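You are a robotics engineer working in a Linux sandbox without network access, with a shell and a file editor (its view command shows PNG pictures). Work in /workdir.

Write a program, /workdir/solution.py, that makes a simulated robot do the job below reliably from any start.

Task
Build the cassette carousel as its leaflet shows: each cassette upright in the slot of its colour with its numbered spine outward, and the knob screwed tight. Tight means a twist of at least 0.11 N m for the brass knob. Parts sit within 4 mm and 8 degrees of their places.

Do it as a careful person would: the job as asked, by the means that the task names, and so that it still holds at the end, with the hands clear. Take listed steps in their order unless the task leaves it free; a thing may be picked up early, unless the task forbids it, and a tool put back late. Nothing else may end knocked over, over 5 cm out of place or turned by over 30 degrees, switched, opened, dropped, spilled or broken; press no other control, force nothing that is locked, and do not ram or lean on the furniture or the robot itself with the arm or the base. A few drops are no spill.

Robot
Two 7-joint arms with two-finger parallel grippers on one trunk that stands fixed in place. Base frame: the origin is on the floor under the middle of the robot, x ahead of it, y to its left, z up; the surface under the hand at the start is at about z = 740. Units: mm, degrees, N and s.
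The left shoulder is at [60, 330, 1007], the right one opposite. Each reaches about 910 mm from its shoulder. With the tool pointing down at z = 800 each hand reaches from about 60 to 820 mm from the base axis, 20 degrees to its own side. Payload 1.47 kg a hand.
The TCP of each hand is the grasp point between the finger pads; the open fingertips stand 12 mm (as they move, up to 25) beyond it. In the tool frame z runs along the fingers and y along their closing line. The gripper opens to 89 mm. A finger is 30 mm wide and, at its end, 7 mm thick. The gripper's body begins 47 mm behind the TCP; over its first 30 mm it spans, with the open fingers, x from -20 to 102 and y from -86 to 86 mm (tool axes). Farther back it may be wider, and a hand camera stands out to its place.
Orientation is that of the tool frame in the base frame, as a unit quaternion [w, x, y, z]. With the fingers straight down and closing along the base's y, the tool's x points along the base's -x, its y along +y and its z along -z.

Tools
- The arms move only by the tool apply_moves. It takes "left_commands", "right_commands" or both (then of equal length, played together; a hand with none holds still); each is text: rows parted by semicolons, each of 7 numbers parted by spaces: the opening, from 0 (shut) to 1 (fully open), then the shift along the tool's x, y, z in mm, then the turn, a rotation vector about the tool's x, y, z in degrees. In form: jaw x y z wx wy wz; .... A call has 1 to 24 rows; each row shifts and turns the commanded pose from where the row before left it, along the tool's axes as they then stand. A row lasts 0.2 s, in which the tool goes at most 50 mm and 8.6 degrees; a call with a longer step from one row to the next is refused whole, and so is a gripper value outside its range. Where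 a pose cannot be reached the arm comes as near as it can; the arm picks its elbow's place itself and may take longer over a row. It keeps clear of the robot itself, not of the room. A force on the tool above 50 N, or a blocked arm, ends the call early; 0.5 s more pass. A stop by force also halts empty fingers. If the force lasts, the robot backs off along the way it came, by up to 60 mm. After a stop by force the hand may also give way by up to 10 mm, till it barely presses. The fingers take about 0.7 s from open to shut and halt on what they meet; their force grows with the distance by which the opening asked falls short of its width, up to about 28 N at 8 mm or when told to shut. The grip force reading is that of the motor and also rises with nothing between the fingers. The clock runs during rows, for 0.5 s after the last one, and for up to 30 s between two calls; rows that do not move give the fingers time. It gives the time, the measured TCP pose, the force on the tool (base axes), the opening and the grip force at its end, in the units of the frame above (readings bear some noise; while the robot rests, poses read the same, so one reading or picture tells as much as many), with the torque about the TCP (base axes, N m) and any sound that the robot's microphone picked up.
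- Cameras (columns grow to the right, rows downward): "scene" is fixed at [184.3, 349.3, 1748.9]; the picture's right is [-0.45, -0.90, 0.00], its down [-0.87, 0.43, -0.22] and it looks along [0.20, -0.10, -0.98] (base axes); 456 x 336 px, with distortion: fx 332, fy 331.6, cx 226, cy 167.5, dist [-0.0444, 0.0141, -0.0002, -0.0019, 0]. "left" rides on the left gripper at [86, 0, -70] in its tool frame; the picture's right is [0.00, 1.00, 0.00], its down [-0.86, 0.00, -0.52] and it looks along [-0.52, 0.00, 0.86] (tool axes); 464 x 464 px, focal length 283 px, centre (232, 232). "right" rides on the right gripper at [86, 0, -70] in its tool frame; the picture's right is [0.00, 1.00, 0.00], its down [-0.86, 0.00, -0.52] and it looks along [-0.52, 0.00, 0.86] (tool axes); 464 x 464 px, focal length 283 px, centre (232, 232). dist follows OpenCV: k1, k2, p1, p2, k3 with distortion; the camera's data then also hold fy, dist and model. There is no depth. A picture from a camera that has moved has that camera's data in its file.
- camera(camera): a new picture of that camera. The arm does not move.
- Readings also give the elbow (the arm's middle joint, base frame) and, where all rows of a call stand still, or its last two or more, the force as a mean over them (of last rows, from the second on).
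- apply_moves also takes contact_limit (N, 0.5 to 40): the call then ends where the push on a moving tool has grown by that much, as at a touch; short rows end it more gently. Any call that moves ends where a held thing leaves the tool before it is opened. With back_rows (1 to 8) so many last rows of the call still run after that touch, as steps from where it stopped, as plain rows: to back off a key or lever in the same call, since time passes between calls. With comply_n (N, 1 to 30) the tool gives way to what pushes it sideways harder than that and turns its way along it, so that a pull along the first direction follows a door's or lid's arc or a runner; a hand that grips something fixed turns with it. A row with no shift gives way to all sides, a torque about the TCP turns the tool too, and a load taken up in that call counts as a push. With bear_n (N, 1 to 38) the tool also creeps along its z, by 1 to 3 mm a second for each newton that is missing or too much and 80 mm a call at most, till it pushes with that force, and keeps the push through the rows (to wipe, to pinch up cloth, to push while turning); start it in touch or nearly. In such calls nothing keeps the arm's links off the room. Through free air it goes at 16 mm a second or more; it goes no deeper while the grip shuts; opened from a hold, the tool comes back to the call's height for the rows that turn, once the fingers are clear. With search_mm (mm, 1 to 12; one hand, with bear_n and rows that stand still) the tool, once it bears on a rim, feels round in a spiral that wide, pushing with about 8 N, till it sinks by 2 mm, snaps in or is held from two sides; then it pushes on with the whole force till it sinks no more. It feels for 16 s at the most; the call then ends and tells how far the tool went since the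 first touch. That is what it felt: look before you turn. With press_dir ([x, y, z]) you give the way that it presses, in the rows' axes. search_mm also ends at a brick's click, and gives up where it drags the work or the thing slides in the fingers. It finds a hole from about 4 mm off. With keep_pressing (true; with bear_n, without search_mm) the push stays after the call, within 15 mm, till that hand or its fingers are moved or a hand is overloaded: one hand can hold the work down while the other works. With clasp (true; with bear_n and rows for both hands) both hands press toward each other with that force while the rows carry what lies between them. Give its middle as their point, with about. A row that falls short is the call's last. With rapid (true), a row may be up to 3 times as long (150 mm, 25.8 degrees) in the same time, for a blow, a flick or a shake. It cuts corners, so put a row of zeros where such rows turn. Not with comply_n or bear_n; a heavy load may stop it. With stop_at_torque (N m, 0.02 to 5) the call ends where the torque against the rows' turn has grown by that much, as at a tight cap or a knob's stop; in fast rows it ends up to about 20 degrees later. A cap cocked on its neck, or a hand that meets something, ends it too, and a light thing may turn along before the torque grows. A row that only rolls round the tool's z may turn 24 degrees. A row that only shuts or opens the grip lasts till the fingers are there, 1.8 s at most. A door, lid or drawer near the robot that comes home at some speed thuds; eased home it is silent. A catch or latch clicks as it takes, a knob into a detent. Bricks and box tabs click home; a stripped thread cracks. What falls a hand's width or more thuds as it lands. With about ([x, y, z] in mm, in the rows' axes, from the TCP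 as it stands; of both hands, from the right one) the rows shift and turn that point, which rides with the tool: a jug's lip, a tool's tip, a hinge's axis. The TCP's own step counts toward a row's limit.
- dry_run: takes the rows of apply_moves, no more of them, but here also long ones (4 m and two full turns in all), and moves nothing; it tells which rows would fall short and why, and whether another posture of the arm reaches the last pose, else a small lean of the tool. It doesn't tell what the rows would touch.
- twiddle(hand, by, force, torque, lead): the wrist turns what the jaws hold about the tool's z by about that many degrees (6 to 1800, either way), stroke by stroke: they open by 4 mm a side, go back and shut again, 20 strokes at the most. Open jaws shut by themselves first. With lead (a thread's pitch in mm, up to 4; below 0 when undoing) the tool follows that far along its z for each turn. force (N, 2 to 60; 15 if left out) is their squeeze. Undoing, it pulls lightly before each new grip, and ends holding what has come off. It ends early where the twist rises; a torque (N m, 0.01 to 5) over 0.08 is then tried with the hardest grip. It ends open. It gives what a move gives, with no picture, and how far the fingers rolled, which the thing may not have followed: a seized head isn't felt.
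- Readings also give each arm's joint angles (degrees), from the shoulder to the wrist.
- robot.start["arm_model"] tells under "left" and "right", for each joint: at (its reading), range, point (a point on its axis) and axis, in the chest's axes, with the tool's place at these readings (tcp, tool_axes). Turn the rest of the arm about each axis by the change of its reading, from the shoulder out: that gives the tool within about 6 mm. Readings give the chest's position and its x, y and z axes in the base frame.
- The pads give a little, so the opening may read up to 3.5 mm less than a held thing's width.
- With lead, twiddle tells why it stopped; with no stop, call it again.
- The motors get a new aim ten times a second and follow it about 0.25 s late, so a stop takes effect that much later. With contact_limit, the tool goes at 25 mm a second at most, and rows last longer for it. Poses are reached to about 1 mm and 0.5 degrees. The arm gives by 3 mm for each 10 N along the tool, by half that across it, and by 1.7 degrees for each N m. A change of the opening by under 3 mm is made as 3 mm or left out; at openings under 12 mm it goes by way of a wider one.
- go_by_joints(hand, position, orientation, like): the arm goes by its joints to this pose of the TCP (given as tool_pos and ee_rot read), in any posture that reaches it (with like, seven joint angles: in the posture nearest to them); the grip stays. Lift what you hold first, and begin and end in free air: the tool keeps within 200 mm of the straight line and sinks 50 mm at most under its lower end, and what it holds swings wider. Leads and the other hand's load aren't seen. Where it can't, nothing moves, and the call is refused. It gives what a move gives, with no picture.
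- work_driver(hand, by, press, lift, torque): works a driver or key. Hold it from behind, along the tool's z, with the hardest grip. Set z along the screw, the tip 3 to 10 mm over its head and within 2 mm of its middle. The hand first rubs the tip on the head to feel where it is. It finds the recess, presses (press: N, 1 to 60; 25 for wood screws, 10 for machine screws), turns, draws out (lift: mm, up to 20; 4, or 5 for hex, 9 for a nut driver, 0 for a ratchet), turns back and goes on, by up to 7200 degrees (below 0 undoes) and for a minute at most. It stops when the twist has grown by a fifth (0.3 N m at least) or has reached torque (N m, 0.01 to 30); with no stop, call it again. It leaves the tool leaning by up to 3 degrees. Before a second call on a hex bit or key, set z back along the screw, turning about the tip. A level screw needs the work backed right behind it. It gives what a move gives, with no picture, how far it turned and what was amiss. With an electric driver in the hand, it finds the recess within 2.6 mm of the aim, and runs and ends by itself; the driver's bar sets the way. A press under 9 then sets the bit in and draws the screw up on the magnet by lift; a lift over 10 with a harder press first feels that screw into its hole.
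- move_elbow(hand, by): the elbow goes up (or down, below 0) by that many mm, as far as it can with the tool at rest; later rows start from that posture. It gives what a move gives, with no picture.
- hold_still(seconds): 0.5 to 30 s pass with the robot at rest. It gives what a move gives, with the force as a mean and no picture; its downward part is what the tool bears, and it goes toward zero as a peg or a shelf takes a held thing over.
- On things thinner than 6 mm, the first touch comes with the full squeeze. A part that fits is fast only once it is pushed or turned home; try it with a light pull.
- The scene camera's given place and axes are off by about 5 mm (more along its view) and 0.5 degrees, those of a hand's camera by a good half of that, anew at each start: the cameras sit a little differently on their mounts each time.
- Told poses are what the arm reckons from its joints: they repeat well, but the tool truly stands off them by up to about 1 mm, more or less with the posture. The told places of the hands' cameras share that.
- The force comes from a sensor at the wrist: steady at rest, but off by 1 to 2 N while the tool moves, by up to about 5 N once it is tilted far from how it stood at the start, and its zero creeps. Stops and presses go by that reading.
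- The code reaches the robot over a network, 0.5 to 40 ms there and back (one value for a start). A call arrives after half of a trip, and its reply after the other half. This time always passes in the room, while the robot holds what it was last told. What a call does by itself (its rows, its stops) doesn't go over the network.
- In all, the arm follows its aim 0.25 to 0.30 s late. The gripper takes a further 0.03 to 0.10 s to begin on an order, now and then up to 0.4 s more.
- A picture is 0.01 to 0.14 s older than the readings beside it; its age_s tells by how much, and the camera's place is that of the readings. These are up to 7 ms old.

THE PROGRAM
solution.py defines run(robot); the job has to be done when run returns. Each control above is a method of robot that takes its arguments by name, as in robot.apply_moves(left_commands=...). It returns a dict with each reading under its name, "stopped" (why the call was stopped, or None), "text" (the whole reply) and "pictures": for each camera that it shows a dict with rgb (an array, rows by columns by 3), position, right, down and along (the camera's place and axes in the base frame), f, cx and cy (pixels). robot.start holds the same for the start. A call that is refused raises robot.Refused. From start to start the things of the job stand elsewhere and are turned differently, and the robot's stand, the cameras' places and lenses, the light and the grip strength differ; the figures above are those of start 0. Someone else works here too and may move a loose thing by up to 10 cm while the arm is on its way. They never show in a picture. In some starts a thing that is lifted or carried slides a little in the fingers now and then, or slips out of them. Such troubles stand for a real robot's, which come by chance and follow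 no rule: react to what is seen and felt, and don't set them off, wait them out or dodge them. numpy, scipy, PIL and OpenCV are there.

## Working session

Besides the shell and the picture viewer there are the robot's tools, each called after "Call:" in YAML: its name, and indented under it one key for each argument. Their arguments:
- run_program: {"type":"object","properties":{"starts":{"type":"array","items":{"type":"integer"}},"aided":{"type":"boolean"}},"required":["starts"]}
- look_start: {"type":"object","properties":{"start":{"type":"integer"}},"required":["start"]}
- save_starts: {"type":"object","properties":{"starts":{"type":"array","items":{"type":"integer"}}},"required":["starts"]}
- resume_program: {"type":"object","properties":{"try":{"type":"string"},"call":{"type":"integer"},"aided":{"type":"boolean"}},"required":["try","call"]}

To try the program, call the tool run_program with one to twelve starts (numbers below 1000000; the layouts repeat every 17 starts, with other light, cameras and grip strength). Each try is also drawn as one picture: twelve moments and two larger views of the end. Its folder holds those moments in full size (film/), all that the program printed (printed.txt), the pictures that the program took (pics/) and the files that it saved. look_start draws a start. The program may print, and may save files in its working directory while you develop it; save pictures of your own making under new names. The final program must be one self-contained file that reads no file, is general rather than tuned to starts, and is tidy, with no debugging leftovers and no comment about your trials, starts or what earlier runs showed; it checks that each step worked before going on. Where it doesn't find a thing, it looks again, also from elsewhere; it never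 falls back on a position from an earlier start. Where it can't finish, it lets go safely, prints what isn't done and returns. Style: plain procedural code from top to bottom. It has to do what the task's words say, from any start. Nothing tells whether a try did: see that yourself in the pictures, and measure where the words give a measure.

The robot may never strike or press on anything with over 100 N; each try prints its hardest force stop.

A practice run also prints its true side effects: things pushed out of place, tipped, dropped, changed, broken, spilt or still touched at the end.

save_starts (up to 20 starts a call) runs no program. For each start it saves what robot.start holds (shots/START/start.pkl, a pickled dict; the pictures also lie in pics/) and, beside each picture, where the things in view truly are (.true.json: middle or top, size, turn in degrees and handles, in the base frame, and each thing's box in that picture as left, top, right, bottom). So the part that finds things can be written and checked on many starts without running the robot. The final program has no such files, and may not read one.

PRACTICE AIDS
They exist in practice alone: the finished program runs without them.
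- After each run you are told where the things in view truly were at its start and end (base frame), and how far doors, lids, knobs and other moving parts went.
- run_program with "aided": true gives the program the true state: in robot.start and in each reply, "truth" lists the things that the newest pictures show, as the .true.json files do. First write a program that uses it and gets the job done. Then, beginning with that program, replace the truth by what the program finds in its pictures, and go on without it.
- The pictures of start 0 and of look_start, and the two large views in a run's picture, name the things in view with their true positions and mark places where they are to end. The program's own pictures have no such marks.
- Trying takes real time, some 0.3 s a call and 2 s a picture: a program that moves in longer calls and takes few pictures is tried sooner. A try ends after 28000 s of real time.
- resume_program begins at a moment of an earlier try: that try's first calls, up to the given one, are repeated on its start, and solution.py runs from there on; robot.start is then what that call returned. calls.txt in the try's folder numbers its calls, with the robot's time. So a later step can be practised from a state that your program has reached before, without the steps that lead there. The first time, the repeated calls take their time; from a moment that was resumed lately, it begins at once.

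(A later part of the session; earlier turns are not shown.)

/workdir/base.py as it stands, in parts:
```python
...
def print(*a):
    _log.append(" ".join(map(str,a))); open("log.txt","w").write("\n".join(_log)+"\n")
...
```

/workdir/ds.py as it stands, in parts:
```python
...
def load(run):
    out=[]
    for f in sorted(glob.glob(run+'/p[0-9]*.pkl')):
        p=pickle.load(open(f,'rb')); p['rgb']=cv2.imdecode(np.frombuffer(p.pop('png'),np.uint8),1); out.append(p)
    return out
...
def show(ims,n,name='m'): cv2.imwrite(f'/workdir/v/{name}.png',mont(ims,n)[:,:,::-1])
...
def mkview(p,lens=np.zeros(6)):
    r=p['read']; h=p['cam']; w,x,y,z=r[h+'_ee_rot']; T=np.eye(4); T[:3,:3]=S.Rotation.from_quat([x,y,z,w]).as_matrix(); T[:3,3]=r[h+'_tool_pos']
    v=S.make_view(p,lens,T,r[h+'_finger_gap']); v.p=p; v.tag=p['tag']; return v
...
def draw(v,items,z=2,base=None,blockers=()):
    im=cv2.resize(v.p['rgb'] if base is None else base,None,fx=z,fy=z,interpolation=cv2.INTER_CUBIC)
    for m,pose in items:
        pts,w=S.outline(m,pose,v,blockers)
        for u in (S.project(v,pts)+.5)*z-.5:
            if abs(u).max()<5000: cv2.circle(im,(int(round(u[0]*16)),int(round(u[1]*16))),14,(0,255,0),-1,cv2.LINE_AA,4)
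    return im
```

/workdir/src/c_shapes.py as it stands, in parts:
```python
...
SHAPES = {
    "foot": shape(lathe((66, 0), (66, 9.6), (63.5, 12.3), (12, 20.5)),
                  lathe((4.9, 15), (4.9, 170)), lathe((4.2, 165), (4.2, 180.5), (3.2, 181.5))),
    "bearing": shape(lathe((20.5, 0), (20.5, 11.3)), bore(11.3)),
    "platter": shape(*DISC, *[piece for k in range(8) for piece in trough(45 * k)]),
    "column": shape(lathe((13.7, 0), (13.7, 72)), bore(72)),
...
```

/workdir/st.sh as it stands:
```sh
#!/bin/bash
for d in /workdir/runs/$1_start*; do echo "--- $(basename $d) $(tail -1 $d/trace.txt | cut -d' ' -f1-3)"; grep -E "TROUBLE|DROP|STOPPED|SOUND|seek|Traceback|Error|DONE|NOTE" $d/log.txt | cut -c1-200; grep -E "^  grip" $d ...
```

Call:
run_program:
  starts: [4,5,6,8,9,10,11,12,13,14]
  aided: true

```text
start 4: the program ran to its end; ended at 283 s after 222 calls; force stops 0; side effects: carousel platter is still touched; picture: runs/027_start4/film.png
truly, at the start (base frame, mm): carousel foot middle [587.0, 112.0, 831.0], turned -17.0 degrees; brass bearing middle [783.0, 81.0, 745.0], turned -120.0 degrees; carousel platter middle [645.0, -122.0, 763.0], turned -103.0 degrees; red cassette case middle [702.0, 348.0, 798.0], turned -90.0 degrees; orange cassette case middle [598.0, 302.0, 798.0], turned -90.0 degrees; yellow cassette case middle [702.0, 256.0, 798.0], turned -90.0 degrees; green cassette case middle [598.0, 394.0, 798.0], turned -90.0 degrees; teal cassette case middle [598.0, 256.0, 798.0], turned -90.0 degrees; blue cassette case middle [702.0, 302.0, 798.0], turned -90.0 degrees; purple cassette case middle [598.0, 348.0, 798.0], turned -90.0 degrees; pink cassette case middle [702.0, 394.0, 798.0], turned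 -90.0 degrees; carousel column middle [464.0, 319.0, 776.0], turned -176.0 degrees; carousel crown middle [733.0, 173.0, 750.0], turned -99.0 degrees; brass knob middle [564.0, 459.0, 755.0], turned 83.0 degrees; lantern post middle [505.0, -317.0, 828.0], turned -90.0 degrees; lantern post middle [505.0, -369.0, 828.0], turned 90.0 degrees
truly, at the end (base frame, mm): carousel platter middle [581.0, 111.0, 965.0], turned -62.0 degrees; red cassette case middle [702.0, 348.0, 798.0], turned -90.0 degrees; orange cassette case middle [598.0, 302.0, 798.0], turned -90.0 degrees; yellow cassette case middle [702.0, 256.0, 798.0], turned -90.0 degrees; green cassette case middle [598.0, 394.0, 798.0], turned -90.0 degrees; teal cassette case middle [598.0, 256.0, 798.0], turned -90.0 degrees; blue cassette case middle [702.0, 302.0, 798.0], turned -90.0 degrees; purple cassette case middle [598.0, 348.0, 798.0], turned -90.0 degrees; pink cassette case middle [702.0, 394.0, 798.0], turned -90.0 degrees; carousel column middle [464.0, 319.0, 776.0], turned -176.0 degrees; carousel crown middle [491.0, 260.0, 750.0], turned -8.0 degrees; brass knob middle [564.0, 459.0, 755.0], turned 83.0 degrees; lantern post middle [505.0, -421.0, 828.0], turned 0.0 degrees; lantern post middle [505.0, -369.0, 828.0], turned 90.0 degrees; lantern post middle [505.0, -473.0, 828.0], turned -90.0 degrees; lantern post middle [505.0, -317.0, 828.0], turned -90.0 degrees
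Stopped: dev stop. Not done: platter, column, green, yellow, orange, red, pink, purple, blue, teal, crown, knob.

start 5: the program ran to its end; ended at 845 s after 553 calls; force stops 0; side effects: none; picture: runs/027_start5/film.png
truly, at the start (base frame, mm): carousel foot middle [610.0, 86.0, 831.0], turned -171.0 degrees; brass bearing middle [757.0, 138.0, 745.0], turned 64.0 degrees; carousel platter middle [687.0, -141.0, 763.0], turned -107.0 degrees; red cassette case middle [702.0, 348.0, 798.0], turned -90.0 degrees; orange cassette case middle [598.0, 302.0, 798.0], turned -90.0 degrees; yellow cassette case middle [702.0, 256.0, 798.0], turned -90.0 degrees; green cassette case middle [598.0, 394.0, 798.0], turned -90.0 degrees; teal cassette case middle [598.0, 256.0, 798.0], turned -90.0 degrees; blue cassette case middle [702.0, 302.0, 798.0], turned -90.0 degrees; purple cassette case middle [598.0, 348.0, 798.0], turned -90.0 degrees; pink cassette case middle [702.0, 394.0, 798.0], turned -90.0 degrees; carousel column middle [727.0, 212.0, 776.0], turned -136.0 degrees; carousel crown middle [487.0, -137.0, 750.0], turned -83.0 degrees; brass knob middle [460.0, 292.0, 755.0], turned 149.0 degrees; lantern post middle [505.0, -317.0, 828.0], turned -90.0 degrees; lantern post middle [505.0, -369.0, 828.0], turned 90.0 degrees
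truly, at the end (base frame, mm): carousel foot middle [610.0, 86.0, 831.0], turned -171.0 degrees; carousel platter middle [610.0, 86.0, 794.0], turned -178.0 degrees; red cassette case middle [607.0, 151.0, 832.0], turned -178.0 degrees; orange cassette case middle [562.0, 130.0, 831.0], turned -133.0 degrees; yellow cassette case middle [543.0, 83.0, 831.0], turned -88.0 degrees; green cassette case middle [564.0, 37.0, 831.0], turned -43.0 degrees; teal cassette case middle [611.0, 21.0, 831.0], turned 1.0 degrees; blue cassette case middle [658.0, 41.0, 831.0], turned 49.0 degrees; purple cassette case middle [675.0, 87.0, 832.0], turned 92.0 degrees; pink cassette case middle [663.0, 350.0, 764.0], turned 0.0 degrees; carousel crown middle [609.0, 86.0, 899.0], turned -53.0 degrees; brass knob middle [610.0, 86.0, 925.0], turned 77.0 degrees; lantern post middle [505.0, -421.0, 828.0], turned 0.0 degrees; lantern post middle [505.0, -369.0, 828.0], turned 90.0 degrees; lantern post middle [505.0, -473.0, 828.0], turned -90.0 degrees; lantern post middle [505.0, -317.0, 828.0], turned -90.0 degrees

start 6: the program ran to its end; ended at 867 s after 555 calls; force stops 0; side effects: none; picture: runs/027_start6/film.png
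truly, at the start (base frame, mm): carousel foot middle [702.0, 216.0, 831.0], turned 3.0 degrees; brass bearing middle [587.0, 230.0, 745.0], turned 101.0 degrees; carousel platter middle [689.0, -62.0, 763.0], turned -83.0 degrees; red cassette case middle [702.0, 448.0, 798.0], turned -90.0 degrees; orange cassette case middle [598.0, 402.0, 798.0], turned -90.0 degrees; yellow cassette case middle [702.0, 356.0, 798.0], turned -90.0 degrees; green cassette case middle [598.0, 494.0, 798.0], turned -90.0 degrees; teal cassette case middle [598.0, 356.0, 798.0], turned -90.0 degrees; blue cassette case middle [702.0, 402.0, 798.0], turned -90.0 degrees; purple cassette case middle [598.0, 448.0, 798.0], turned -90.0 degrees; pink cassette case middle [702.0, 494.0, 798.0], turned -90.0 degrees; carousel column middle [506.0, 458.0, 776.0], turned -38.0 degrees; carousel crown middle [481.0, 117.0, 750.0], turned -149.0 degrees; brass knob middle [505.0, 380.0, 755.0], turned 11.0 degrees; lantern post middle [505.0, -217.0, 828.0], turned -90.0 degrees; lantern post middle [505.0, -269.0, 828.0], turned 90.0 degrees
truly, at the end (base frame, mm): carousel foot middle [702.0, 216.0, 831.0], turned 3.0 degrees; carousel platter middle [702.0, 216.0, 794.0], turned -2.0 degrees; red cassette case middle [700.0, 150.0, 831.0], turned -2.0 degrees; orange cassette case middle [746.0, 168.0, 831.0], turned 44.0 degrees; yellow cassette case middle [767.0, 214.0, 831.0], turned 89.0 degrees; green cassette case middle [750.0, 260.0, 831.0], turned 133.0 degrees; teal cassette case middle [704.0, 281.0, 831.0], turned 178.0 degrees; blue cassette case middle [657.0, 265.0, 831.0], turned -137.0 degrees; purple cassette case middle [636.0, 219.0, 831.0], turned -92.0 degrees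; pink cassette case middle [653.0, 171.0, 831.0], turned -47.0 degrees; carousel crown middle [703.0, 216.0, 899.0], turned -79.0 degrees; brass knob middle [702.0, 216.0, 925.0], turned 65.0 degrees; lantern post middle [505.0, -373.0, 828.0], turned -90.0 degrees; lantern post middle [505.0, -321.0, 828.0], turned 0.0 degrees; lantern post middle [505.0, -269.0, 828.0], turned 90.0 degrees; lantern post middle [505.0, -217.0, 828.0], turned -90.0 degrees

start 8: the program ran to its end; ended at 930 s after 618 calls; force stops 1, the hardest at 51 N; side effects: none; picture: runs/027_start8/film.png
truly, at the start (base frame, mm): carousel foot middle [749.0, 114.0, 831.0], turned 159.0 degrees; brass bearing middle [537.0, 365.0, 745.0], turned 67.0 degrees; carousel platter middle [743.0, -144.0, 763.0], turned -7.0 degrees; red cassette case middle [752.0, 348.0, 798.0], turned -90.0 degrees; orange cassette case middle [648.0, 302.0, 798.0], turned -90.0 degrees; yellow cassette case middle [752.0, 256.0, 798.0], turned -90.0 degrees; green cassette case middle [648.0, 394.0, 798.0], turned -90.0 degrees; teal cassette case middle [648.0, 256.0, 798.0], turned -90.0 degrees; blue cassette case middle [752.0, 302.0, 798.0], turned -90.0 degrees; purple cassette case middle [648.0, 348.0, 798.0], turned -90.0 degrees; pink cassette case middle [752.0, 394.0, 798.0], turned -90.0 degrees; carousel column middle [542.0, 95.0, 776.0], turned -65.0 degrees; carousel crown middle [506.0, -69.0, 750.0], turned -141.0 degrees; brass knob middle [862.0, 278.0, 755.0], turned 71.0 degrees; lantern post middle [555.0, -317.0, 828.0], turned -90.0 degrees; lantern post middle [555.0, -369.0, 828.0], turned 90.0 degrees
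truly, at the end (base frame, mm): carousel foot middle [684.0, 113.0, 831.0], turned 165.0 degrees; carousel platter middle [684.0, 113.0, 794.0], turned -10.0 degrees; red cassette case middle [671.0, 47.0, 831.0], turned -10.0 degrees; orange cassette case middle [721.0, 58.0, 831.0], turned 35.0 degrees; yellow cassette case middle [748.0, 100.0, 831.0], turned 80.0 degrees; green cassette case middle [737.0, 149.0, 831.0], turned 125.0 degrees; teal cassette case middle [695.0, 177.0, 831.0], turned 170.0 degrees; blue cassette case middle [646.0, 167.0, 831.0], turned -145.0 degrees; purple cassette case middle [618.0, 124.0, 831.0], turned -100.0 degrees; pink cassette case middle [628.0, 75.0, 831.0], turned -55.0 degrees; carousel crown middle [684.0, 113.0, 899.0], turned -141.0 degrees; brass knob middle [684.0, 113.0, 925.0], turned 73.0 degrees; lantern post middle [555.0, -421.0, 828.0], turned 0.0 degrees; lantern post middle [555.0, -369.0, 828.0], turned 90.0 degrees; lantern post middle [555.0, -473.0, 828.0], turned -90.0 degrees; lantern post middle [555.0, -317.0, 828.0], turned -90.0 degrees

start 9: the program ran to its end; ended at 857 s after 554 calls; force stops 0; side effects: none; picture: runs/027_start9/film.png
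truly, at the start (base frame, mm): carousel foot middle [645.0, 75.0, 831.0], turned -86.0 degrees; brass bearing middle [424.0, 325.0, 745.0], turned -15.0 degrees; carousel platter middle [625.0, -158.0, 763.0], turned -80.0 degrees; red cassette case middle [652.0, 348.0, 798.0], turned -90.0 degrees; orange cassette case middle [548.0, 302.0, 798.0], turned -90.0 degrees; yellow cassette case middle [652.0, 256.0, 798.0], turned -90.0 degrees; green cassette case middle [548.0, 394.0, 798.0], turned -90.0 degrees; teal cassette case middle [548.0, 256.0, 798.0], turned -90.0 degrees; blue cassette case middle [652.0, 302.0, 798.0], turned -90.0 degrees; purple cassette case middle [548.0, 348.0, 798.0], turned -90.0 degrees; pink cassette case middle [652.0, 394.0, 798.0], turned -90.0 degrees; carousel column middle [444.0, 92.0, 776.0], turned 30.0 degrees; carousel crown middle [434.0, -94.0, 750.0], turned -91.0 degrees; brass knob middle [512.0, 35.0, 755.0], turned -123.0 degrees; lantern post middle [455.0, -317.0, 828.0], turned -90.0 degrees; paper panel middle [573.0, -350.0, 811.0], turned -90.0 degrees
truly, at the end (base frame, mm): carousel foot middle [645.0, 75.0, 831.0], turned -86.0 degrees; carousel platter middle [645.0, 75.0, 794.0], turned -32.0 degrees; red cassette case middle [609.0, 19.0, 831.0], turned -32.0 degrees; orange cassette case middle [659.0, 12.0, 831.0], turned 13.0 degrees; yellow cassette case middle [700.0, 41.0, 831.0], turned 57.0 degrees; green cassette case middle [709.0, 89.0, 831.0], turned 103.0 degrees; teal cassette case middle [681.0, 130.0, 831.0], turned 148.0 degrees; blue cassette case middle [631.0, 140.0, 831.0], turned -167.0 degrees; purple cassette case middle [589.0, 111.0, 831.0], turned -123.0 degrees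; pink cassette case middle [580.0, 61.0, 831.0], turned -77.0 degrees; carousel crown middle [645.0, 74.0, 899.0], turned -40.0 degrees; brass knob middle [645.0, 75.0, 925.0], turned -142.0 degrees; lantern post middle [455.0, -421.0, 828.0], turned 0.0 degrees; lantern post middle [455.0, -369.0, 828.0], turned 90.0 degrees; lantern post middle [455.0, -473.0, 828.0], turned -90.0 degrees; lantern post middle [455.0, -317.0, 828.0], turned -90.0 degrees

start 10: the program ran to its end; ended at 159 s after 112 calls; force stops 0; side effects: carousel platter is still touched; picture: runs/027_start10/film.png
truly, at the start (base frame, mm): carousel foot middle [497.0, 182.0, 831.0], turned 136.0 degrees; brass bearing middle [316.0, 184.0, 745.0], turned -119.0 degrees; carousel platter middle [498.0, -53.0, 763.0], turned -177.0 degrees; red cassette case middle [502.0, 448.0, 798.0], turned -90.0 degrees; orange cassette case middle [398.0, 402.0, 798.0], turned -90.0 degrees; yellow cassette case middle [502.0, 356.0, 798.0], turned -90.0 degrees; green cassette case middle [398.0, 494.0, 798.0], turned -90.0 degrees; teal cassette case middle [398.0, 356.0, 798.0], turned -90.0 degrees; blue cassette case middle [502.0, 402.0, 798.0], turned -90.0 degrees; purple cassette case middle [398.0, 448.0, 798.0], turned -90.0 degrees; pink cassette case middle [502.0, 494.0, 798.0], turned -90.0 degrees; carousel column middle [344.0, -45.0, 776.0], turned -53.0 degrees; carousel crown middle [306.0, 86.0, 750.0], turned 84.0 degrees; brass knob middle [278.0, 516.0, 755.0], turned -79.0 degrees; paper panel middle [467.0, -250.0, 811.0], turned -90.0 degrees; paper panel middle [503.0, -250.0, 811.0], turned -90.0 degrees
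truly, at the end (base frame, mm): carousel foot middle [497.0, 182.0, 831.0], turned 136.0 degrees; carousel platter middle [555.0, -36.0, 763.0], turned -178.0 degrees; red cassette case middle [502.0, 448.0, 798.0], turned -90.0 degrees; orange cassette case middle [398.0, 402.0, 798.0], turned -90.0 degrees; teal cassette case middle [398.0, 356.0, 798.0], turned -90.0 degrees; pink cassette case middle [502.0, 494.0, 798.0], turned -90.0 degrees; carousel column middle [344.0, -45.0, 776.0], turned -53.0 degrees; carousel crown middle [306.0, 86.0, 750.0], turned 84.0 degrees; brass knob middle [278.0, 516.0, 755.0], turned -79.0 degrees; paper panel middle [503.0, -250.0, 811.0], turned -90.0 degrees; paper panel middle [467.0, -250.0, 811.0], turned -90.0 degrees; paper panel middle [543.0, -250.0, 811.0], turned -90.0 degrees; paper panel middle [423.0, -250.0, 811.0], turned -90.0 degrees; lantern post middle [305.0, -217.0, 828.0], turned -90.0 degrees; lantern post middle [305.0, -269.0, 828.0], turned 90.0 degrees; lantern post middle [305.0, -373.0, 828.0], turned -90.0 degrees
Stopped: dev stop. Not done: platter, column, green, yellow, orange, red, pink, purple, blue, teal, crown, knob.

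start 11: the program ran to its end; ended at 184 s after 138 calls; force stops 0; side effects: none; picture: runs/027_start11/film.png
truly, at the start (base frame, mm): carousel foot middle [719.0, 219.0, 831.0], turned -53.0 degrees; brass bearing middle [579.0, 223.0, 745.0], turned -5.0 degrees; carousel platter middle [599.0, -47.0, 763.0], turned -157.0 degrees; red cassette case middle [702.0, 448.0, 798.0], turned -90.0 degrees; orange cassette case middle [598.0, 402.0, 798.0], turned -90.0 degrees; yellow cassette case middle [702.0, 356.0, 798.0], turned -90.0 degrees; green cassette case middle [598.0, 494.0, 798.0], turned -90.0 degrees; teal cassette case middle [598.0, 356.0, 798.0], turned -90.0 degrees; blue cassette case middle [702.0, 402.0, 798.0], turned -90.0 degrees; purple cassette case middle [598.0, 448.0, 798.0], turned -90.0 degrees; pink cassette case middle [702.0, 494.0, 798.0], turned -90.0 degrees; carousel column middle [512.0, 383.0, 776.0], turned -137.0 degrees; carousel crown middle [478.0, 182.0, 750.0], turned -3.0 degrees; brass knob middle [478.0, 552.0, 755.0], turned 171.0 degrees; lantern post middle [505.0, -217.0, 828.0], turned -90.0 degrees; lantern post middle [505.0, -269.0, 828.0], turned 90.0 degrees
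truly, at the end (base frame, mm): carousel foot middle [710.0, 219.0, 831.0], turned -51.0 degrees; brass bearing middle [710.0, 218.0, 765.0], turned -47.0 degrees; carousel platter middle [599.0, -47.0, 763.0], turned -157.0 degrees; red cassette case middle [702.0, 448.0, 798.0], turned -90.0 degrees; orange cassette case middle [598.0, 402.0, 798.0], turned -90.0 degrees; yellow cassette case middle [702.0, 356.0, 798.0], turned -90.0 degrees; green cassette case middle [598.0, 494.0, 798.0], turned -90.0 degrees; teal cassette case middle [598.0, 356.0, 798.0], turned -90.0 degrees; blue cassette case middle [702.0, 402.0, 798.0], turned -90.0 degrees; purple cassette case middle [598.0, 448.0, 798.0], turned -90.0 degrees; pink cassette case middle [702.0, 494.0, 798.0], turned -90.0 degrees; carousel column middle [512.0, 383.0, 776.0], turned -137.0 degrees; carousel crown middle [478.0, 182.0, 750.0], turned -3.0 degrees; brass knob middle [478.0, 552.0, 755.0], turned 171.0 degrees; lantern post middle [505.0, -217.0, 828.0], turned -90.0 degrees; paper panel middle [623.0, -250.0, 811.0], turned -90.0 degrees
tes(disc, views, vacant(job, spots, name), [np.eye(4)], 2, blockers)
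                                 ~~~~~~~~~~^^^^^^^^^^^^^^^^^^^^^^^^^^^^^^^^^^^^^^^^^^^^^^^^^^^^^^^^^^^^^^^^^
  File "solution.py", line 607, in candidates
    found.append(refine(model, pose, near, [3, 3, 0, 0, 0, 4 * (len(poses) > 1)], blockers=blockers))
                 ~~~~~~^^^^^^^^^^^^^^^^^^^^^^^^^^^^^^^^^^^^^^^^^^^^^^^^^^^^^^^^^^^^^^^^^^^^^^^^^^^^^
  File "solution.py", line 515, in refine
    fits = sums[0] / (sums[1] + model.radius * min(len(views), 4))
           ~~~~^^^
TypeError: 'int' object is not subscriptable

start 12: the program ran to its end; ended at 890 s after 709 calls; force stops 0; side effects: carousel knob is still touched; picture: runs/027_start12/film.png
truly, at the start (base frame, mm): carousel foot middle [723.0, 192.0, 831.0], turned 148.0 degrees; brass bearing middle [590.0, 265.0, 745.0], turned -9.0 degrees; carousel platter middle [705.0, -64.0, 763.0], turned -93.0 degrees; red cassette case middle [752.0, 448.0, 798.0], turned -90.0 degrees; orange cassette case middle [648.0, 402.0, 798.0], turned -90.0 degrees; yellow cassette case middle [752.0, 356.0, 798.0], turned -90.0 degrees; green cassette case middle [648.0, 494.0, 798.0], turned -90.0 degrees; teal cassette case middle [648.0, 356.0, 798.0], turned -90.0 degrees; blue cassette case middle [752.0, 402.0, 798.0], turned -90.0 degrees; purple cassette case middle [648.0, 448.0, 798.0], turned -90.0 degrees; pink cassette case middle [752.0, 494.0, 798.0], turned -90.0 degrees; carousel column middle [512.0, 349.0, 776.0], turned 83.0 degrees; carousel crown middle [532.0, 17.0, 750.0], turned 177.0 degrees; brass knob middle [550.0, 172.0, 755.0], turned 43.0 degrees; lantern post middle [555.0, -217.0, 828.0], turned -90.0 degrees; paper panel middle [673.0, -250.0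, 811.0], turned -90.0 degrees
truly, at the end (base frame, mm): carousel foot middle [708.0, 197.0, 831.0], turned 147.0 degrees; carousel platter middle [708.0, 197.0, 794.0], turned 16.0 degrees; red cassette case middle [726.0, 133.0, 831.0], turned 16.0 degrees; orange cassette case middle [766.0, 164.0, 831.0], turned 61.0 degrees; yellow cassette case middle [771.0, 215.0, 831.0], turned 106.0 degrees; green cassette case middle [740.0, 254.0, 832.0], turned 151.0 degrees; teal cassette case middle [738.0, 356.0, 778.0], turned -90.0 degrees; blue cassette case middle [650.0, 229.0, 831.0], turned -119.0 degrees; purple cassette case middle [644.0, 178.0, 831.0], turned -75.0 degrees; pink cassette case middle [675.0, 139.0, 831.0], turned -29.0 degrees; carousel column middle [708.0, 197.0, 853.0], turned -169.0 degrees; carousel crown middle [708.0, 198.0, 899.0], turned 167.0 degrees; brass knob middle [707.0, 201.0, 957.0], turned 12.0 degrees; lantern post middle [555.0, -373.0, 828.0], turned -90.0 degrees; lantern post middle [555.0, -321.0, 828.0], turned 0.0 degrees; lantern post middle [555.0, -269.0, 828.0], turned 90.0 degrees
Stopped: dev stop. Not done: teal, knob.

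start 13: the program ran to its end; ended at 107 s after 75 calls; force stops 0; side effects: carousel bearing is still touched; picture: runs/027_start13/film.png
truly, at the start (base frame, mm): carousel foot middle [652.0, 71.0, 831.0], turned -168.0 degrees; brass bearing middle [502.0, 446.0, 745.0], turned -70.0 degrees; carousel platter middle [687.0, -158.0, 763.0], turned -14.0 degrees; red cassette case middle [702.0, 348.0, 798.0], turned -90.0 degrees; orange cassette case middle [598.0, 302.0, 798.0], turned -90.0 degrees; yellow cassette case middle [702.0, 256.0, 798.0], turned -90.0 degrees; green cassette case middle [598.0, 394.0, 798.0], turned -90.0 degrees; teal cassette case middle [598.0, 256.0, 798.0], turned -90.0 degrees; blue cassette case middle [702.0, 302.0, 798.0], turned -90.0 degrees; purple cassette case middle [598.0, 348.0, 798.0], turned -90.0 degrees; pink cassette case middle [702.0, 394.0, 798.0], turned -90.0 degrees; carousel column middle [491.0, 332.0, 776.0], turned -128.0 degrees; carousel crown middle [483.0, -57.0, 750.0], turned 157.0 degrees; brass knob middle [643.0, 206.0, 755.0], turned 55.0 degrees; lantern post middle [505.0, -317.0, 828.0], turned -90.0 degrees
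truly, at the end (base frame, mm): carousel foot middle [740.0, 36.0, 831.0], turned -168.0 degrees; brass bearing middle [650.0, 70.0, 950.0], turned -99.0 degrees; carousel platter middle [687.0, -158.0, 763.0], turned -14.0 degrees; red cassette case middle [702.0, 348.0, 798.0], turned -90.0 degrees; orange cassette case middle [598.0, 302.0, 798.0], turned -90.0 degrees; yellow cassette case middle [702.0, 256.0, 798.0], turned -90.0 degrees; green cassette case middle [598.0, 394.0, 798.0], turned -90.0 degrees; teal cassette case middle [598.0, 256.0, 798.0], turned -90.0 degrees; blue cassette case middle [702.0, 302.0, 798.0], turned -90.0 degrees; purple cassette case middle [598.0, 348.0, 798.0], turned -90.0 degrees; pink cassette case middle [702.0, 394.0, 798.0], turned -90.0 degrees; carousel column middle [491.0, 332.0, 776.0], turned -128.0 degrees; carousel crown middle [483.0, -57.0, 750.0], turned 157.0 degrees; lantern post middle [505.0, -421.0, 828.0], turned 0.0 degrees; lantern post middle [505.0, -369.0, 828.0], turned 90.0 degrees; lantern post middle [505.0, -473.0, 828.0], turned -90.0 degrees
Stopped: dev stop. Not done: bearing, platter, column, green, yellow, orange, red, pink, purple, blue, teal, crown, knob.

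start 14: the program ran to its end; ended at 167 s after 108 calls; force stops 0; side effects: none; picture: runs/027_start14/film.png
truly, at the start (base frame, mm): carousel foot middle [567.0, 87.0, 831.0], turned -10.0 degrees; brass bearing middle [420.0, 147.0, 745.0], turned 93.0 degrees; carousel platter middle [595.0, -130.0, 763.0], turned 93.0 degrees; red cassette case middle [602.0, 348.0, 798.0], turned -90.0 degrees; orange cassette case middle [498.0, 302.0, 798.0], turned -90.0 degrees; yellow cassette case middle [602.0, 256.0, 798.0], turned -90.0 degrees; green cassette case middle [498.0, 394.0, 798.0], turned -90.0 degrees; teal cassette case middle [498.0, 256.0, 798.0], turned -90.0 degrees; blue cassette case middle [602.0, 302.0, 798.0], turned -90.0 degrees; purple cassette case middle [498.0, 348.0, 798.0], turned -90.0 degrees; pink cassette case middle [602.0, 394.0, 798.0], turned -90.0 degrees; carousel column middle [400.0, 222.0, 776.0], turned 129.0 degrees; carousel crown middle [406.0, -120.0, 750.0], turned -137.0 degrees; brass knob middle [406.0, 356.0, 755.0], turned 178.0 degrees; lantern post middle [405.0, -317.0, 828.0], turned -90.0 degrees; paper panel middle [523.0, -350.0, 811.0], turned -90.0 degrees
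truly, at the end (base frame, mm): carousel foot middle [568.0, 87.0, 831.0], turned -10.0 degrees; brass bearing middle [568.0, 87.0, 853.0], turned 83.0 degrees; carousel platter middle [595.0, -130.0, 763.0], turned 93.0 degrees; red cassette case middle [602.0, 348.0, 798.0], turned -90.0 degrees; orange cassette case middle [498.0, 302.0, 798.0], turned -90.0 degrees; yellow cassette case middle [602.0, 256.0, 798.0], turned -90.0 degrees; green cassette case middle [498.0, 394.0, 798.0], turned -90.0 degrees; teal cassette case middle [498.0, 256.0, 798.0], turned -90.0 degrees; blue cassette case middle [602.0, 302.0, 798.0], turned -90.0 degrees; purple cassette case middle [498.0, 348.0, 798.0], turned -90.0 degrees; pink cassette case middle [602.0, 394.0, 798.0], turned -90.0 degrees; carousel column middle [400.0, 222.0, 776.0], turned 129.0 degrees; carousel crown middle [406.0, -120.0, 750.0], turned -137.0 degrees; lantern post middle [405.0, -421.0, 828.0], turned 0.0 degrees; lantern post middle [405.0, -369.0, 828.0], turned 90.0 degrees; lantern post middle [405.0, -473.0, 828.0], turned -90.0 degrees
Stopped: dev stop. Not done: bearing, platter, column, green, yellow, orange, red, pink, purple, blue, teal, crown, knob.
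```

```bash
cd /workdir && ./st.sh 027
```

```text
--- 027_start10 112 159.0 225
TROUBLE the hand didn't get where it should: stopped in row 3 (left hand): the force on the tool changed by as much as was asked; the commanded pose now lies on the row's line, as far along as the too
STOPPED dev stop
--- 027_start11 137 183.7 243
Traceback (most recent call last):
  File "solution.py", line 946, in seek
TypeError: 'int' object is not subscriptable
--- 027_start12 709 890.0 1122
TROUBLE the bearing left the fingers
DROP bearing from [590.2 264.8 759.7] to ([590.0, 263.0, 745.0], -11.0, 0, [740.0, 751.0])
TROUBLE the teal left the fingers
DROP teal from [648.  355.7 849.3] to ([738.0, 356.0, 778.0], -90.0, 90, [744.0, 813.0])
TROUBLE the knob doesn't go into its place
STOPPED dev stop
  grip platter 0.49 0.69 [-1.99 -0.11  0.18] 2.18
  grip yellow 0.63 1.14 [ 0.58 -0.09 -2.66] 0.58
  grip pink 0.3 1.12 [ 2.1 -0.  -6.3] 1.29
  grip blue 0.33 1.07 [ 3.2  0.1 -5.2] 1.42
  grip knob 0.45 0.77 [ 0.6 -0.  -3.7] 3.7
--- 027_start13 74 107.1 175
TROUBLE the hand can't get at the place of the bearing
STOPPED dev stop
--- 027_start14 108 166.6 239
TROUBLE the hand didn't get where it should: stopped in row 3 (left hand): the held thing left the tool; the commanded pose is now the measured one
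STOPPED dev stop
--- 027_start4 222 282.7 372
TROUBLE the platter doesn't go into its place
STOPPED dev stop
  grip platter 0.62 1. [-3.  -0.1 -0.2] 4.2
--- 027_start5 553 844.9 1131
TROUBLE the pink left the fingers
DROP pink from [702.2 392.7 884.6] to ([668.0, 356.0, 784.0], -70.0, 61, [744.0, 823.0])
  grip knob 0.55 0.74 [ 1.32 -0.   -0.6 ] 4.6
  relocate foot 0.61 [608.8  84.3 740. ] 85.7 moved [-0.47  0.33]
--- 027_start6 555 866.6 1265
--- 027_start8 618 930.5 1320
  grip red 0.13 0.71 [ 4.9  0.1 -4.2] 2.99
  grip purple 0.13 1.01 [ 1.5 -0.1 -5.3] 0.99
--- 027_start9 554 856.8 1276
  grip red 0.38 1.03 [-4.3 -0.1  3.4] 2.83
  grip pink 0.23 0.92 [-1.38 -0.02  2.21] 0.73
```

```bash
cd /workdir && for s in 10 13 14 11; do echo "--- $s"; tail -n 14 runs/027_start$s/log.txt | grep -v "^ *File\|~~~\|\^\^" | cut -c1-190; done; tail -n 6 runs/027_start10/trace.txt | cut -c1-120; tail -n 5 runs/027_start14/trace.txt | cut -c1-120
```

```text
--- 10
    press [ -0.4  -0.5 793.4] [ 7.9 -3.  15.9]
    press [ -0.4  -0.5 784.7] [ 7.5 -2.7 15.5]
    press [ -2.6   0.6 776.5] [ 5.2 -2.5 16.3]
    press [ -3.    0.3 771.9] [ 2.9 -2.1 16.8]
    press [ -2.9   0.3 771.8] [-2.9 -1.7 26.8]
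    press [ -2.7   0.4 771.7] [-7.4  0.6 36.5]
    press [ -1.8   1.5 771.8] [-8.8  3.  46.8]
== platter 148.9
  travel [492.2 188.6 974.  130.3 -45.9] to [499.  -47.1 864.6  90.  -35. ] up 974. via 0 cost 4. least 30.3
  pic 14 call 108 foot [497.0, 182.0, 831.0] y136.0 t0 z[740.0, 922.0]
  relocate platter 0.82 [498.4 -53.  740. ] 92.7 moved [-0.61  0.26]
    ! apply_moves call 112  the force on the tool changed by as much as  [-0.8  0.7  0.8]
TROUBLE the hand didn't get where it should: stopped in row 3 (left hand): the force on the tool changed by as much as was asked; the commanded pose now lies on the row's line, as far along 
STOPPED dev stop
--- 13
== bearing 84.1
  travel [499.3 177.4 820.1 259.9 -10. ] to [500.1 445.5 827.7 220.  -10. ] up 900.1 via 0 cost 184.9 least 18.1
  pic 11 call 59 foot [740.0, 36.0, 831.0] y-168.0 t0 z[740.0, 922.0]
  relocate bearing 1.25 [501.6 446.9 740. ] -0.07 moved [0.16 0.31]
  pic 12 call 65 foot [740.0, 36.0, 831.0] y-168.0 t0 z[740.0, 922.0]
  picked bearing [500.3 445.8 767.8 220.  -10. ] gap 39.9 fit 1.17 grip [ 2.5 -0.2 28. ] moved [0.13 0.49]
  travel [500.3 445.4 780.  220.  -10. ] to [648.4  71.  972.  190.  -10.5] up 920. via 0 cost 48.5 least 20.1
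  pic 13 call 72 foot [740.0, 36.0, 831.0] y-168.0 t0 z[740.0, 922.0] bearing [650.0, 70.0, 950.0] y-99.0 t0 z[944.0, 955.0]
  relocate foot 1.05 [742.2  36.5 740. ] 0. moved [ 91.2 -34.7]
  pic 14 call 74 foot [740.0, 36.0, 831.0] y-168.0 t0 z[740.0, 922.0] bearing [650.0, 70.0, 950.0] y-99.0 t0 z[944.0, 955.0]
  relocate foot 1.05 [742.3  36.6 740. ] 0. moved [0.07 0.06]
  grip bearing 1.1 1.2 [ 0.29 -0.21  0.14] 1.38
TROUBLE the hand can't get at the place of the bearing
STOPPED dev stop
--- 14
    press [ -0.1  -0.  920.8] [ 0.  -0.1 -0.1]
    press [  0.1   0.2 917. ] [-2.7  1.4  7.7]
    press [  0.1   0.4 916.6] [-4.8  3.1 17.4]
    press [  0.5   0.1 912.9] [-3.6  2.3 23.1]
    press [  0.7   0.1 907. ] [-3.5  2.2 25.4]
    press [  0.6   0.  898.9] [-3.6  1.8 25.2]
    press [  0.5   0.4 891.6] [-2.4  1.1 25. ]
    press [  0.8   0.2 883.3] [-2.9  1.2 25.2]
    press [  0.7   0.3 874.8] [-0.9 -0.1 24.3]
    press [  0.4   0.2 867.2] [-1.5  0.1 24.6]
    press [  0.7   0.4 858.7] [-0.6 -0.9 23.9]
    ! apply_moves call 108  the held thing left the tool; the commanded  [ 0.2  0.  -0.1]
TROUBLE the hand didn't get where it should: stopped in row 3 (left hand): the held thing left the tool; the commanded pose is now the measured one
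STOPPED dev stop
--- 11
    fit, pose = max((fit + 0.05, pose), seek(job, name, [view], 130), key=lambda pair: pair[0])
    found = [pair for _, pose in candidates(disc, views, vacant(job, spots, name), [np.eye(4)], 2, blockers)
    found.append(refine(model, pose, near, [3, 3, 0, 0, 0, 4 * (len(poses) > 1)], blockers=blockers))
    fits = sums[0] / (sums[1] + model.radius * min(len(views), 4))
TypeError: 'int' object is not subscriptable

106 151.9 217 go_by_joints [498.7 -47.6 944.9] [-0.4  1.2  0.4] gap 56.4 J [ 29.1  11.3   4.  114.8  44.3  42.5  92.4]
107 153.3 218 apply_moves [499.4 -46.4 864.2] [-0.7  0.8  0.4] gap 56.4 J [ 30.9  19.1   3.4 117.2  53.1  34.6  81.5]
108 154.0 218 apply_moves [499.4 -46.3 864.5] [-0.7  0.7  0.3] gap 56.4 J [ 30.9  19.1   3.4 117.2  53.   34.6  81.5]
110 156.1 222 apply_moves [498.6 -46.4 824.7] [-0.2  1.3  0.2] gap 56.4 J [ 29.7  23.9   5.3 117.   57.9  31.6  75.6]
111 157.7 223 apply_moves [497.9 -47.5 801.8] [-0.6  0.9  0.2] gap 56.4 J [ 29.5  26.8   6.3 116.6  60.4  29.2  72.4]
112 159.0 225 apply_moves [498.7 -47.3 799.7] [-0.8  0.7  0.8] gap 56.4 J [ 29.1  27.3   6.4 116.2  60.6  29.6  72.1]
104 162.2 234 apply_moves [567.   88.8 900.1] [-0.7  0.3 24.3] gap 19.2 J [ 24.5  20.1   1.  102.5  -0.2  56.2 -14.7]
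105 163.4 236 apply_moves [566.7  88.7 892.5] [-1.3  0.5 24.6] gap 19.2 J [ 24.5  20.7   1.  103.   -0.3  55.2 -14.7]
106 164.5 237 apply_moves [567.  89. 884.] [-0.4 -0.5 23.9] gap 19.2 J [ 24.4  21.2   1.  103.8  -0.3  53.7 -14.7]
107 165.7 239 apply_moves [567.3  88.5 884.1] [-0.3 -0.1  4.9] gap 18.5 J [ 24.5  22.    1.1 102.2  -0.4  55.7 -14.5]
108 166.6 239 apply_moves [566.9  88.7 916.9] [ 0.2  0.  -0.1] gap 22.8 J [ 24.5  20.    1.1  99.4  -0.6  60.8 -13.9]
```

```bash
cd /workdir && sed -n '/== platter/,$p' runs/027_start4/log.txt | cut -c1-200 | head -24; echo; sed -n '/== knob/,$p' runs/027_start12/log.txt | cut -c1-200 | head -30; grep -n "!" runs/027_start8/log.txt | grep -v "changed by" | cut -c1-150
```

```text
== platter 178.2
  travel [583.4 105.3 973.5 250.  -45.9] to [ 639.3 -123.   864.6  200.   -35. ] up 973.5 via 0 cost 4.1 least 30.3
  pic 16 call 137 foot [587.0, 112.0, 831.0] y-17.0 t0 z[740.0, 922.0]
  relocate platter 0.94 [ 645.3 -121.5  740. ] 167.3 moved [ 0.11 -0.6 ]
  pic 17 call 143 foot [587.0, 112.0, 831.0] y-17.0 t0 z[740.0, 922.0]
  picked platter [ 639.4 -123.6  796.   200.   -35. ] gap 41.9 fit 0.68 grip [24.7 -0.6 51.3] moved [2.47 0.55]
  travel [ 639.4 -123.   807.1  200.   -34.8] to [ 581.8  105.5 1000.2  240.   -34.8] up 1007.1 via 0 cost 10. least 29.1
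  pic 18 call 150 foot [587.0, 112.0, 831.0] y-17.0 t0 z[740.0, 922.0] platter [585.0, 112.0, 966.0] y-63.0 t0 z[943.0, 989.0]
  grip platter 0.99 0.99 [ 0.05 -0.08  0.14] 0.01
  aim platter [ 0.26 -0.2 ] (0, 0)
    sink 920.3 [1.  1.3 2.1]
    sink 911.4 [2.3 1.1 0.9]
    ! apply_moves call 156  the force on the tool changed by as much as  [-0.1  0.  -2.6]
    sink 908. [ 0.5 -0.4  0.2]
  pic 19 call 158 foot [587.0, 112.0, 831.0] y-17.0 t0 z[740.0, 922.0] platter [586.0, 111.0, 965.0] y-62.0 t4 z[931.0, 999.0]
  grip platter 0.62 1. [-3.  -0.1 -0.2] 4.2
  aim platter [-0.22  1.81] (0, 2)
    sink 918.9 [ 1.6 -0.1  0.4]
    sink 910.1 [ 2.7 -0.7  0.9]
    ! apply_moves call 164  the force on the tool changed by as much as  [ 0.6 -0.3 -2. ]
    sink 908.3 [ 1.3 -0.4  1.2]
  pic 20 call 166 foot [587.0, 112.0, 831.0] y-17.0 t0 z[740.0, 922.0] platter [585.0, 113.0, 965.0] y-62.0 t0 z[941.0, 990.0]
  grip platter 0.85 0.88 [ 0.51  0.11 -0.18] 0.35
  aim platter [-1.22 -2.18] (0, -2)

== knob 794.1
  travel [708.8 198.9 970.   50.    0.3] to [550.5 171.5 845.6 230.    0. ] up 970. via 0 cost 5. least 31.9
  pic 93 call 629 foot [708.0, 197.0, 831.0] y147.0 t0 z[740.0, 922.0]
  relocate knob 1.3 [550.7 172.2 740. ] -0. moved [0.17 0.74]
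  pic 94 call 635 foot [708.0, 197.0, 831.0] y147.0 t0 z[740.0, 922.0]
  picked knob [550.7 172.2 775.1 230.    0. ] gap 31.6 fit 0.98 grip [ 0.3 -0.3 34.8] moved [0.19 0.15]
  travel [551.  172.7 786.7 229.5  -0.4] to [708.6 197.7 978.8 200.   -0.4] up 946.7 via 0 cost 8.9 least 20.4
  pic 95 call 642 foot [708.0, 197.0, 831.0] y147.0 t0 z[740.0, 922.0] knob [709.0, 197.0, 956.0] y12.0 t6 z[939.0, 973.0]
  relocate foot 0.87 [707.9 197.3 740. ] -73.5 moved [-0.72 -0.15]
  grip knob 0.45 0.77 [ 0.6 -0.  -3.7] 3.7
  aim knob [-0.29 -0.18] (0, 0)
    ! apply_moves call 646  the force on the tool changed by as much as  [-0.7  0.3 -1.5]
    sink 919.8 [-0.6  0.4 -0.3]
  pic 96 call 648 foot [708.0, 197.0, 831.0] y147.0 t0 z[740.0, 922.0] knob [708.0, 197.0, 959.0] y11.0 t7 z[941.0, 977.0]
  relocate foot 0.87 [707.9 197.5 740. ] -73.5 moved [0.   0.26]
  grip knob 0.8 0.82 [ 0.   -0.28  0.07] 1.15
  aim knob [ 1.67 -0.2 ] (0, 2)
    ! apply_moves call 652  the force on the tool changed by as much as  [0.1 0.  0.4]
    sink 922.7 [0.  0.  1.7]
  pic 97 call 654 foot [708.0, 197.0, 831.0] y147.0 t0 z[740.0, 922.0] knob [710.0, 198.0, 957.0] y12.0 t6 z[939.0, 975.0]
  relocate foot 0.89 [707.9 197.5 740. ] -73.5 moved [-0.05 -0.05]
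  grip knob 0.76 0.82 [ 1.08 -0.    0.19] 3.7
  aim knob [-2.28 -0.75] (0, -2)
    ! apply_moves call 658  the force on the tool changed by as much as  [0.7 0.7 0.8]
    sink 920.6 [0.6 0.8 2. ]
  pic 98 call 660 foot [708.0, 197.0, 831.0] y147.0 t0 z[740.0, 922.0] knob [705.0, 197.0, 957.0] y12.0 t6 z[939.0, 975.0]
  relocate foot 0.85 [707.9 197.4 740. ] -73.4 moved [ 0.07 -0.09]
  grip knob 0.71 0.81 [ 1.08 -0.02  0.18] 3.3
  aim knob [ 1.31 -1.57] (2, 1)
    ! apply_moves call 664  the force on the tool changed by as much as  [ 0.2 -0.1  0.3]
60:    ! apply_moves call 102  the held thing left the tool; the commanded  [-0.1  0.3  0.4]
83:    ! apply_moves call 131  the force on the tool passed its limit at 51 [-0.4 -1.4  2.3]
373:    ! twiddle call 615 the twist at the wrist rose to the torque ask [0.  0.1 0.1]
```

```bash
cd /workdir && cat > t4.py <<'E'
from ds import *
ims=[]
P=load('runs/027_start4'); p=P[17]; j=P[18]['job']; v=mkview(p,j['lens']); ims.append(draw(v,[(S.SHAPES['platter'],p['job']['poses']['platter'])],1))
p=P[18]; v=mkview(p,j['lens']); ims.append(draw(v,[(S.SHAPES['platter'],v.tool@j['grip'])],1))
P=load('runs/027_start12'); ims+=[P[94]['rgb'],P[95]['rgb']]
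L=[k for k,p in enumerate(P) if p['job']['lost']-{'bearing'}]; ims+=[P[L[-2]]['rgb']]; print(L)
P=load('runs/027_start5'); L=[k for k,p in enumerate(P) if p['job']['lost']]; ims+=[P[L[-2]]['rgb'],P[L[-1]]['rgb']]; print(L)
P=load('runs/027_start11'); ims.append(P[-1]['rgb'])
show(ims,4)
E
python3 t4.py; grep -B4 Traceback runs/027_start11/log.txt | cut -c1-160
```

```text
[84, 85, 86, 87, 88, 89]
[43, 44, 45, 46, 47, 48]
    press [  0.5  -0.  772.3] [-6.7  1.2 46.3]
== platter 179.4
  travel [708.5 212.6 974.4 250.1 -45.9] to [595.2 -50.9 864.6 220.  -35. ] up 974.4 via 0 cost 4. least 38.5
  pic 17 call 137 foot [710.0, 219.0, 831.0] y-51.0 t0 z[740.0, 922.0]
Traceback (most recent call last):
```

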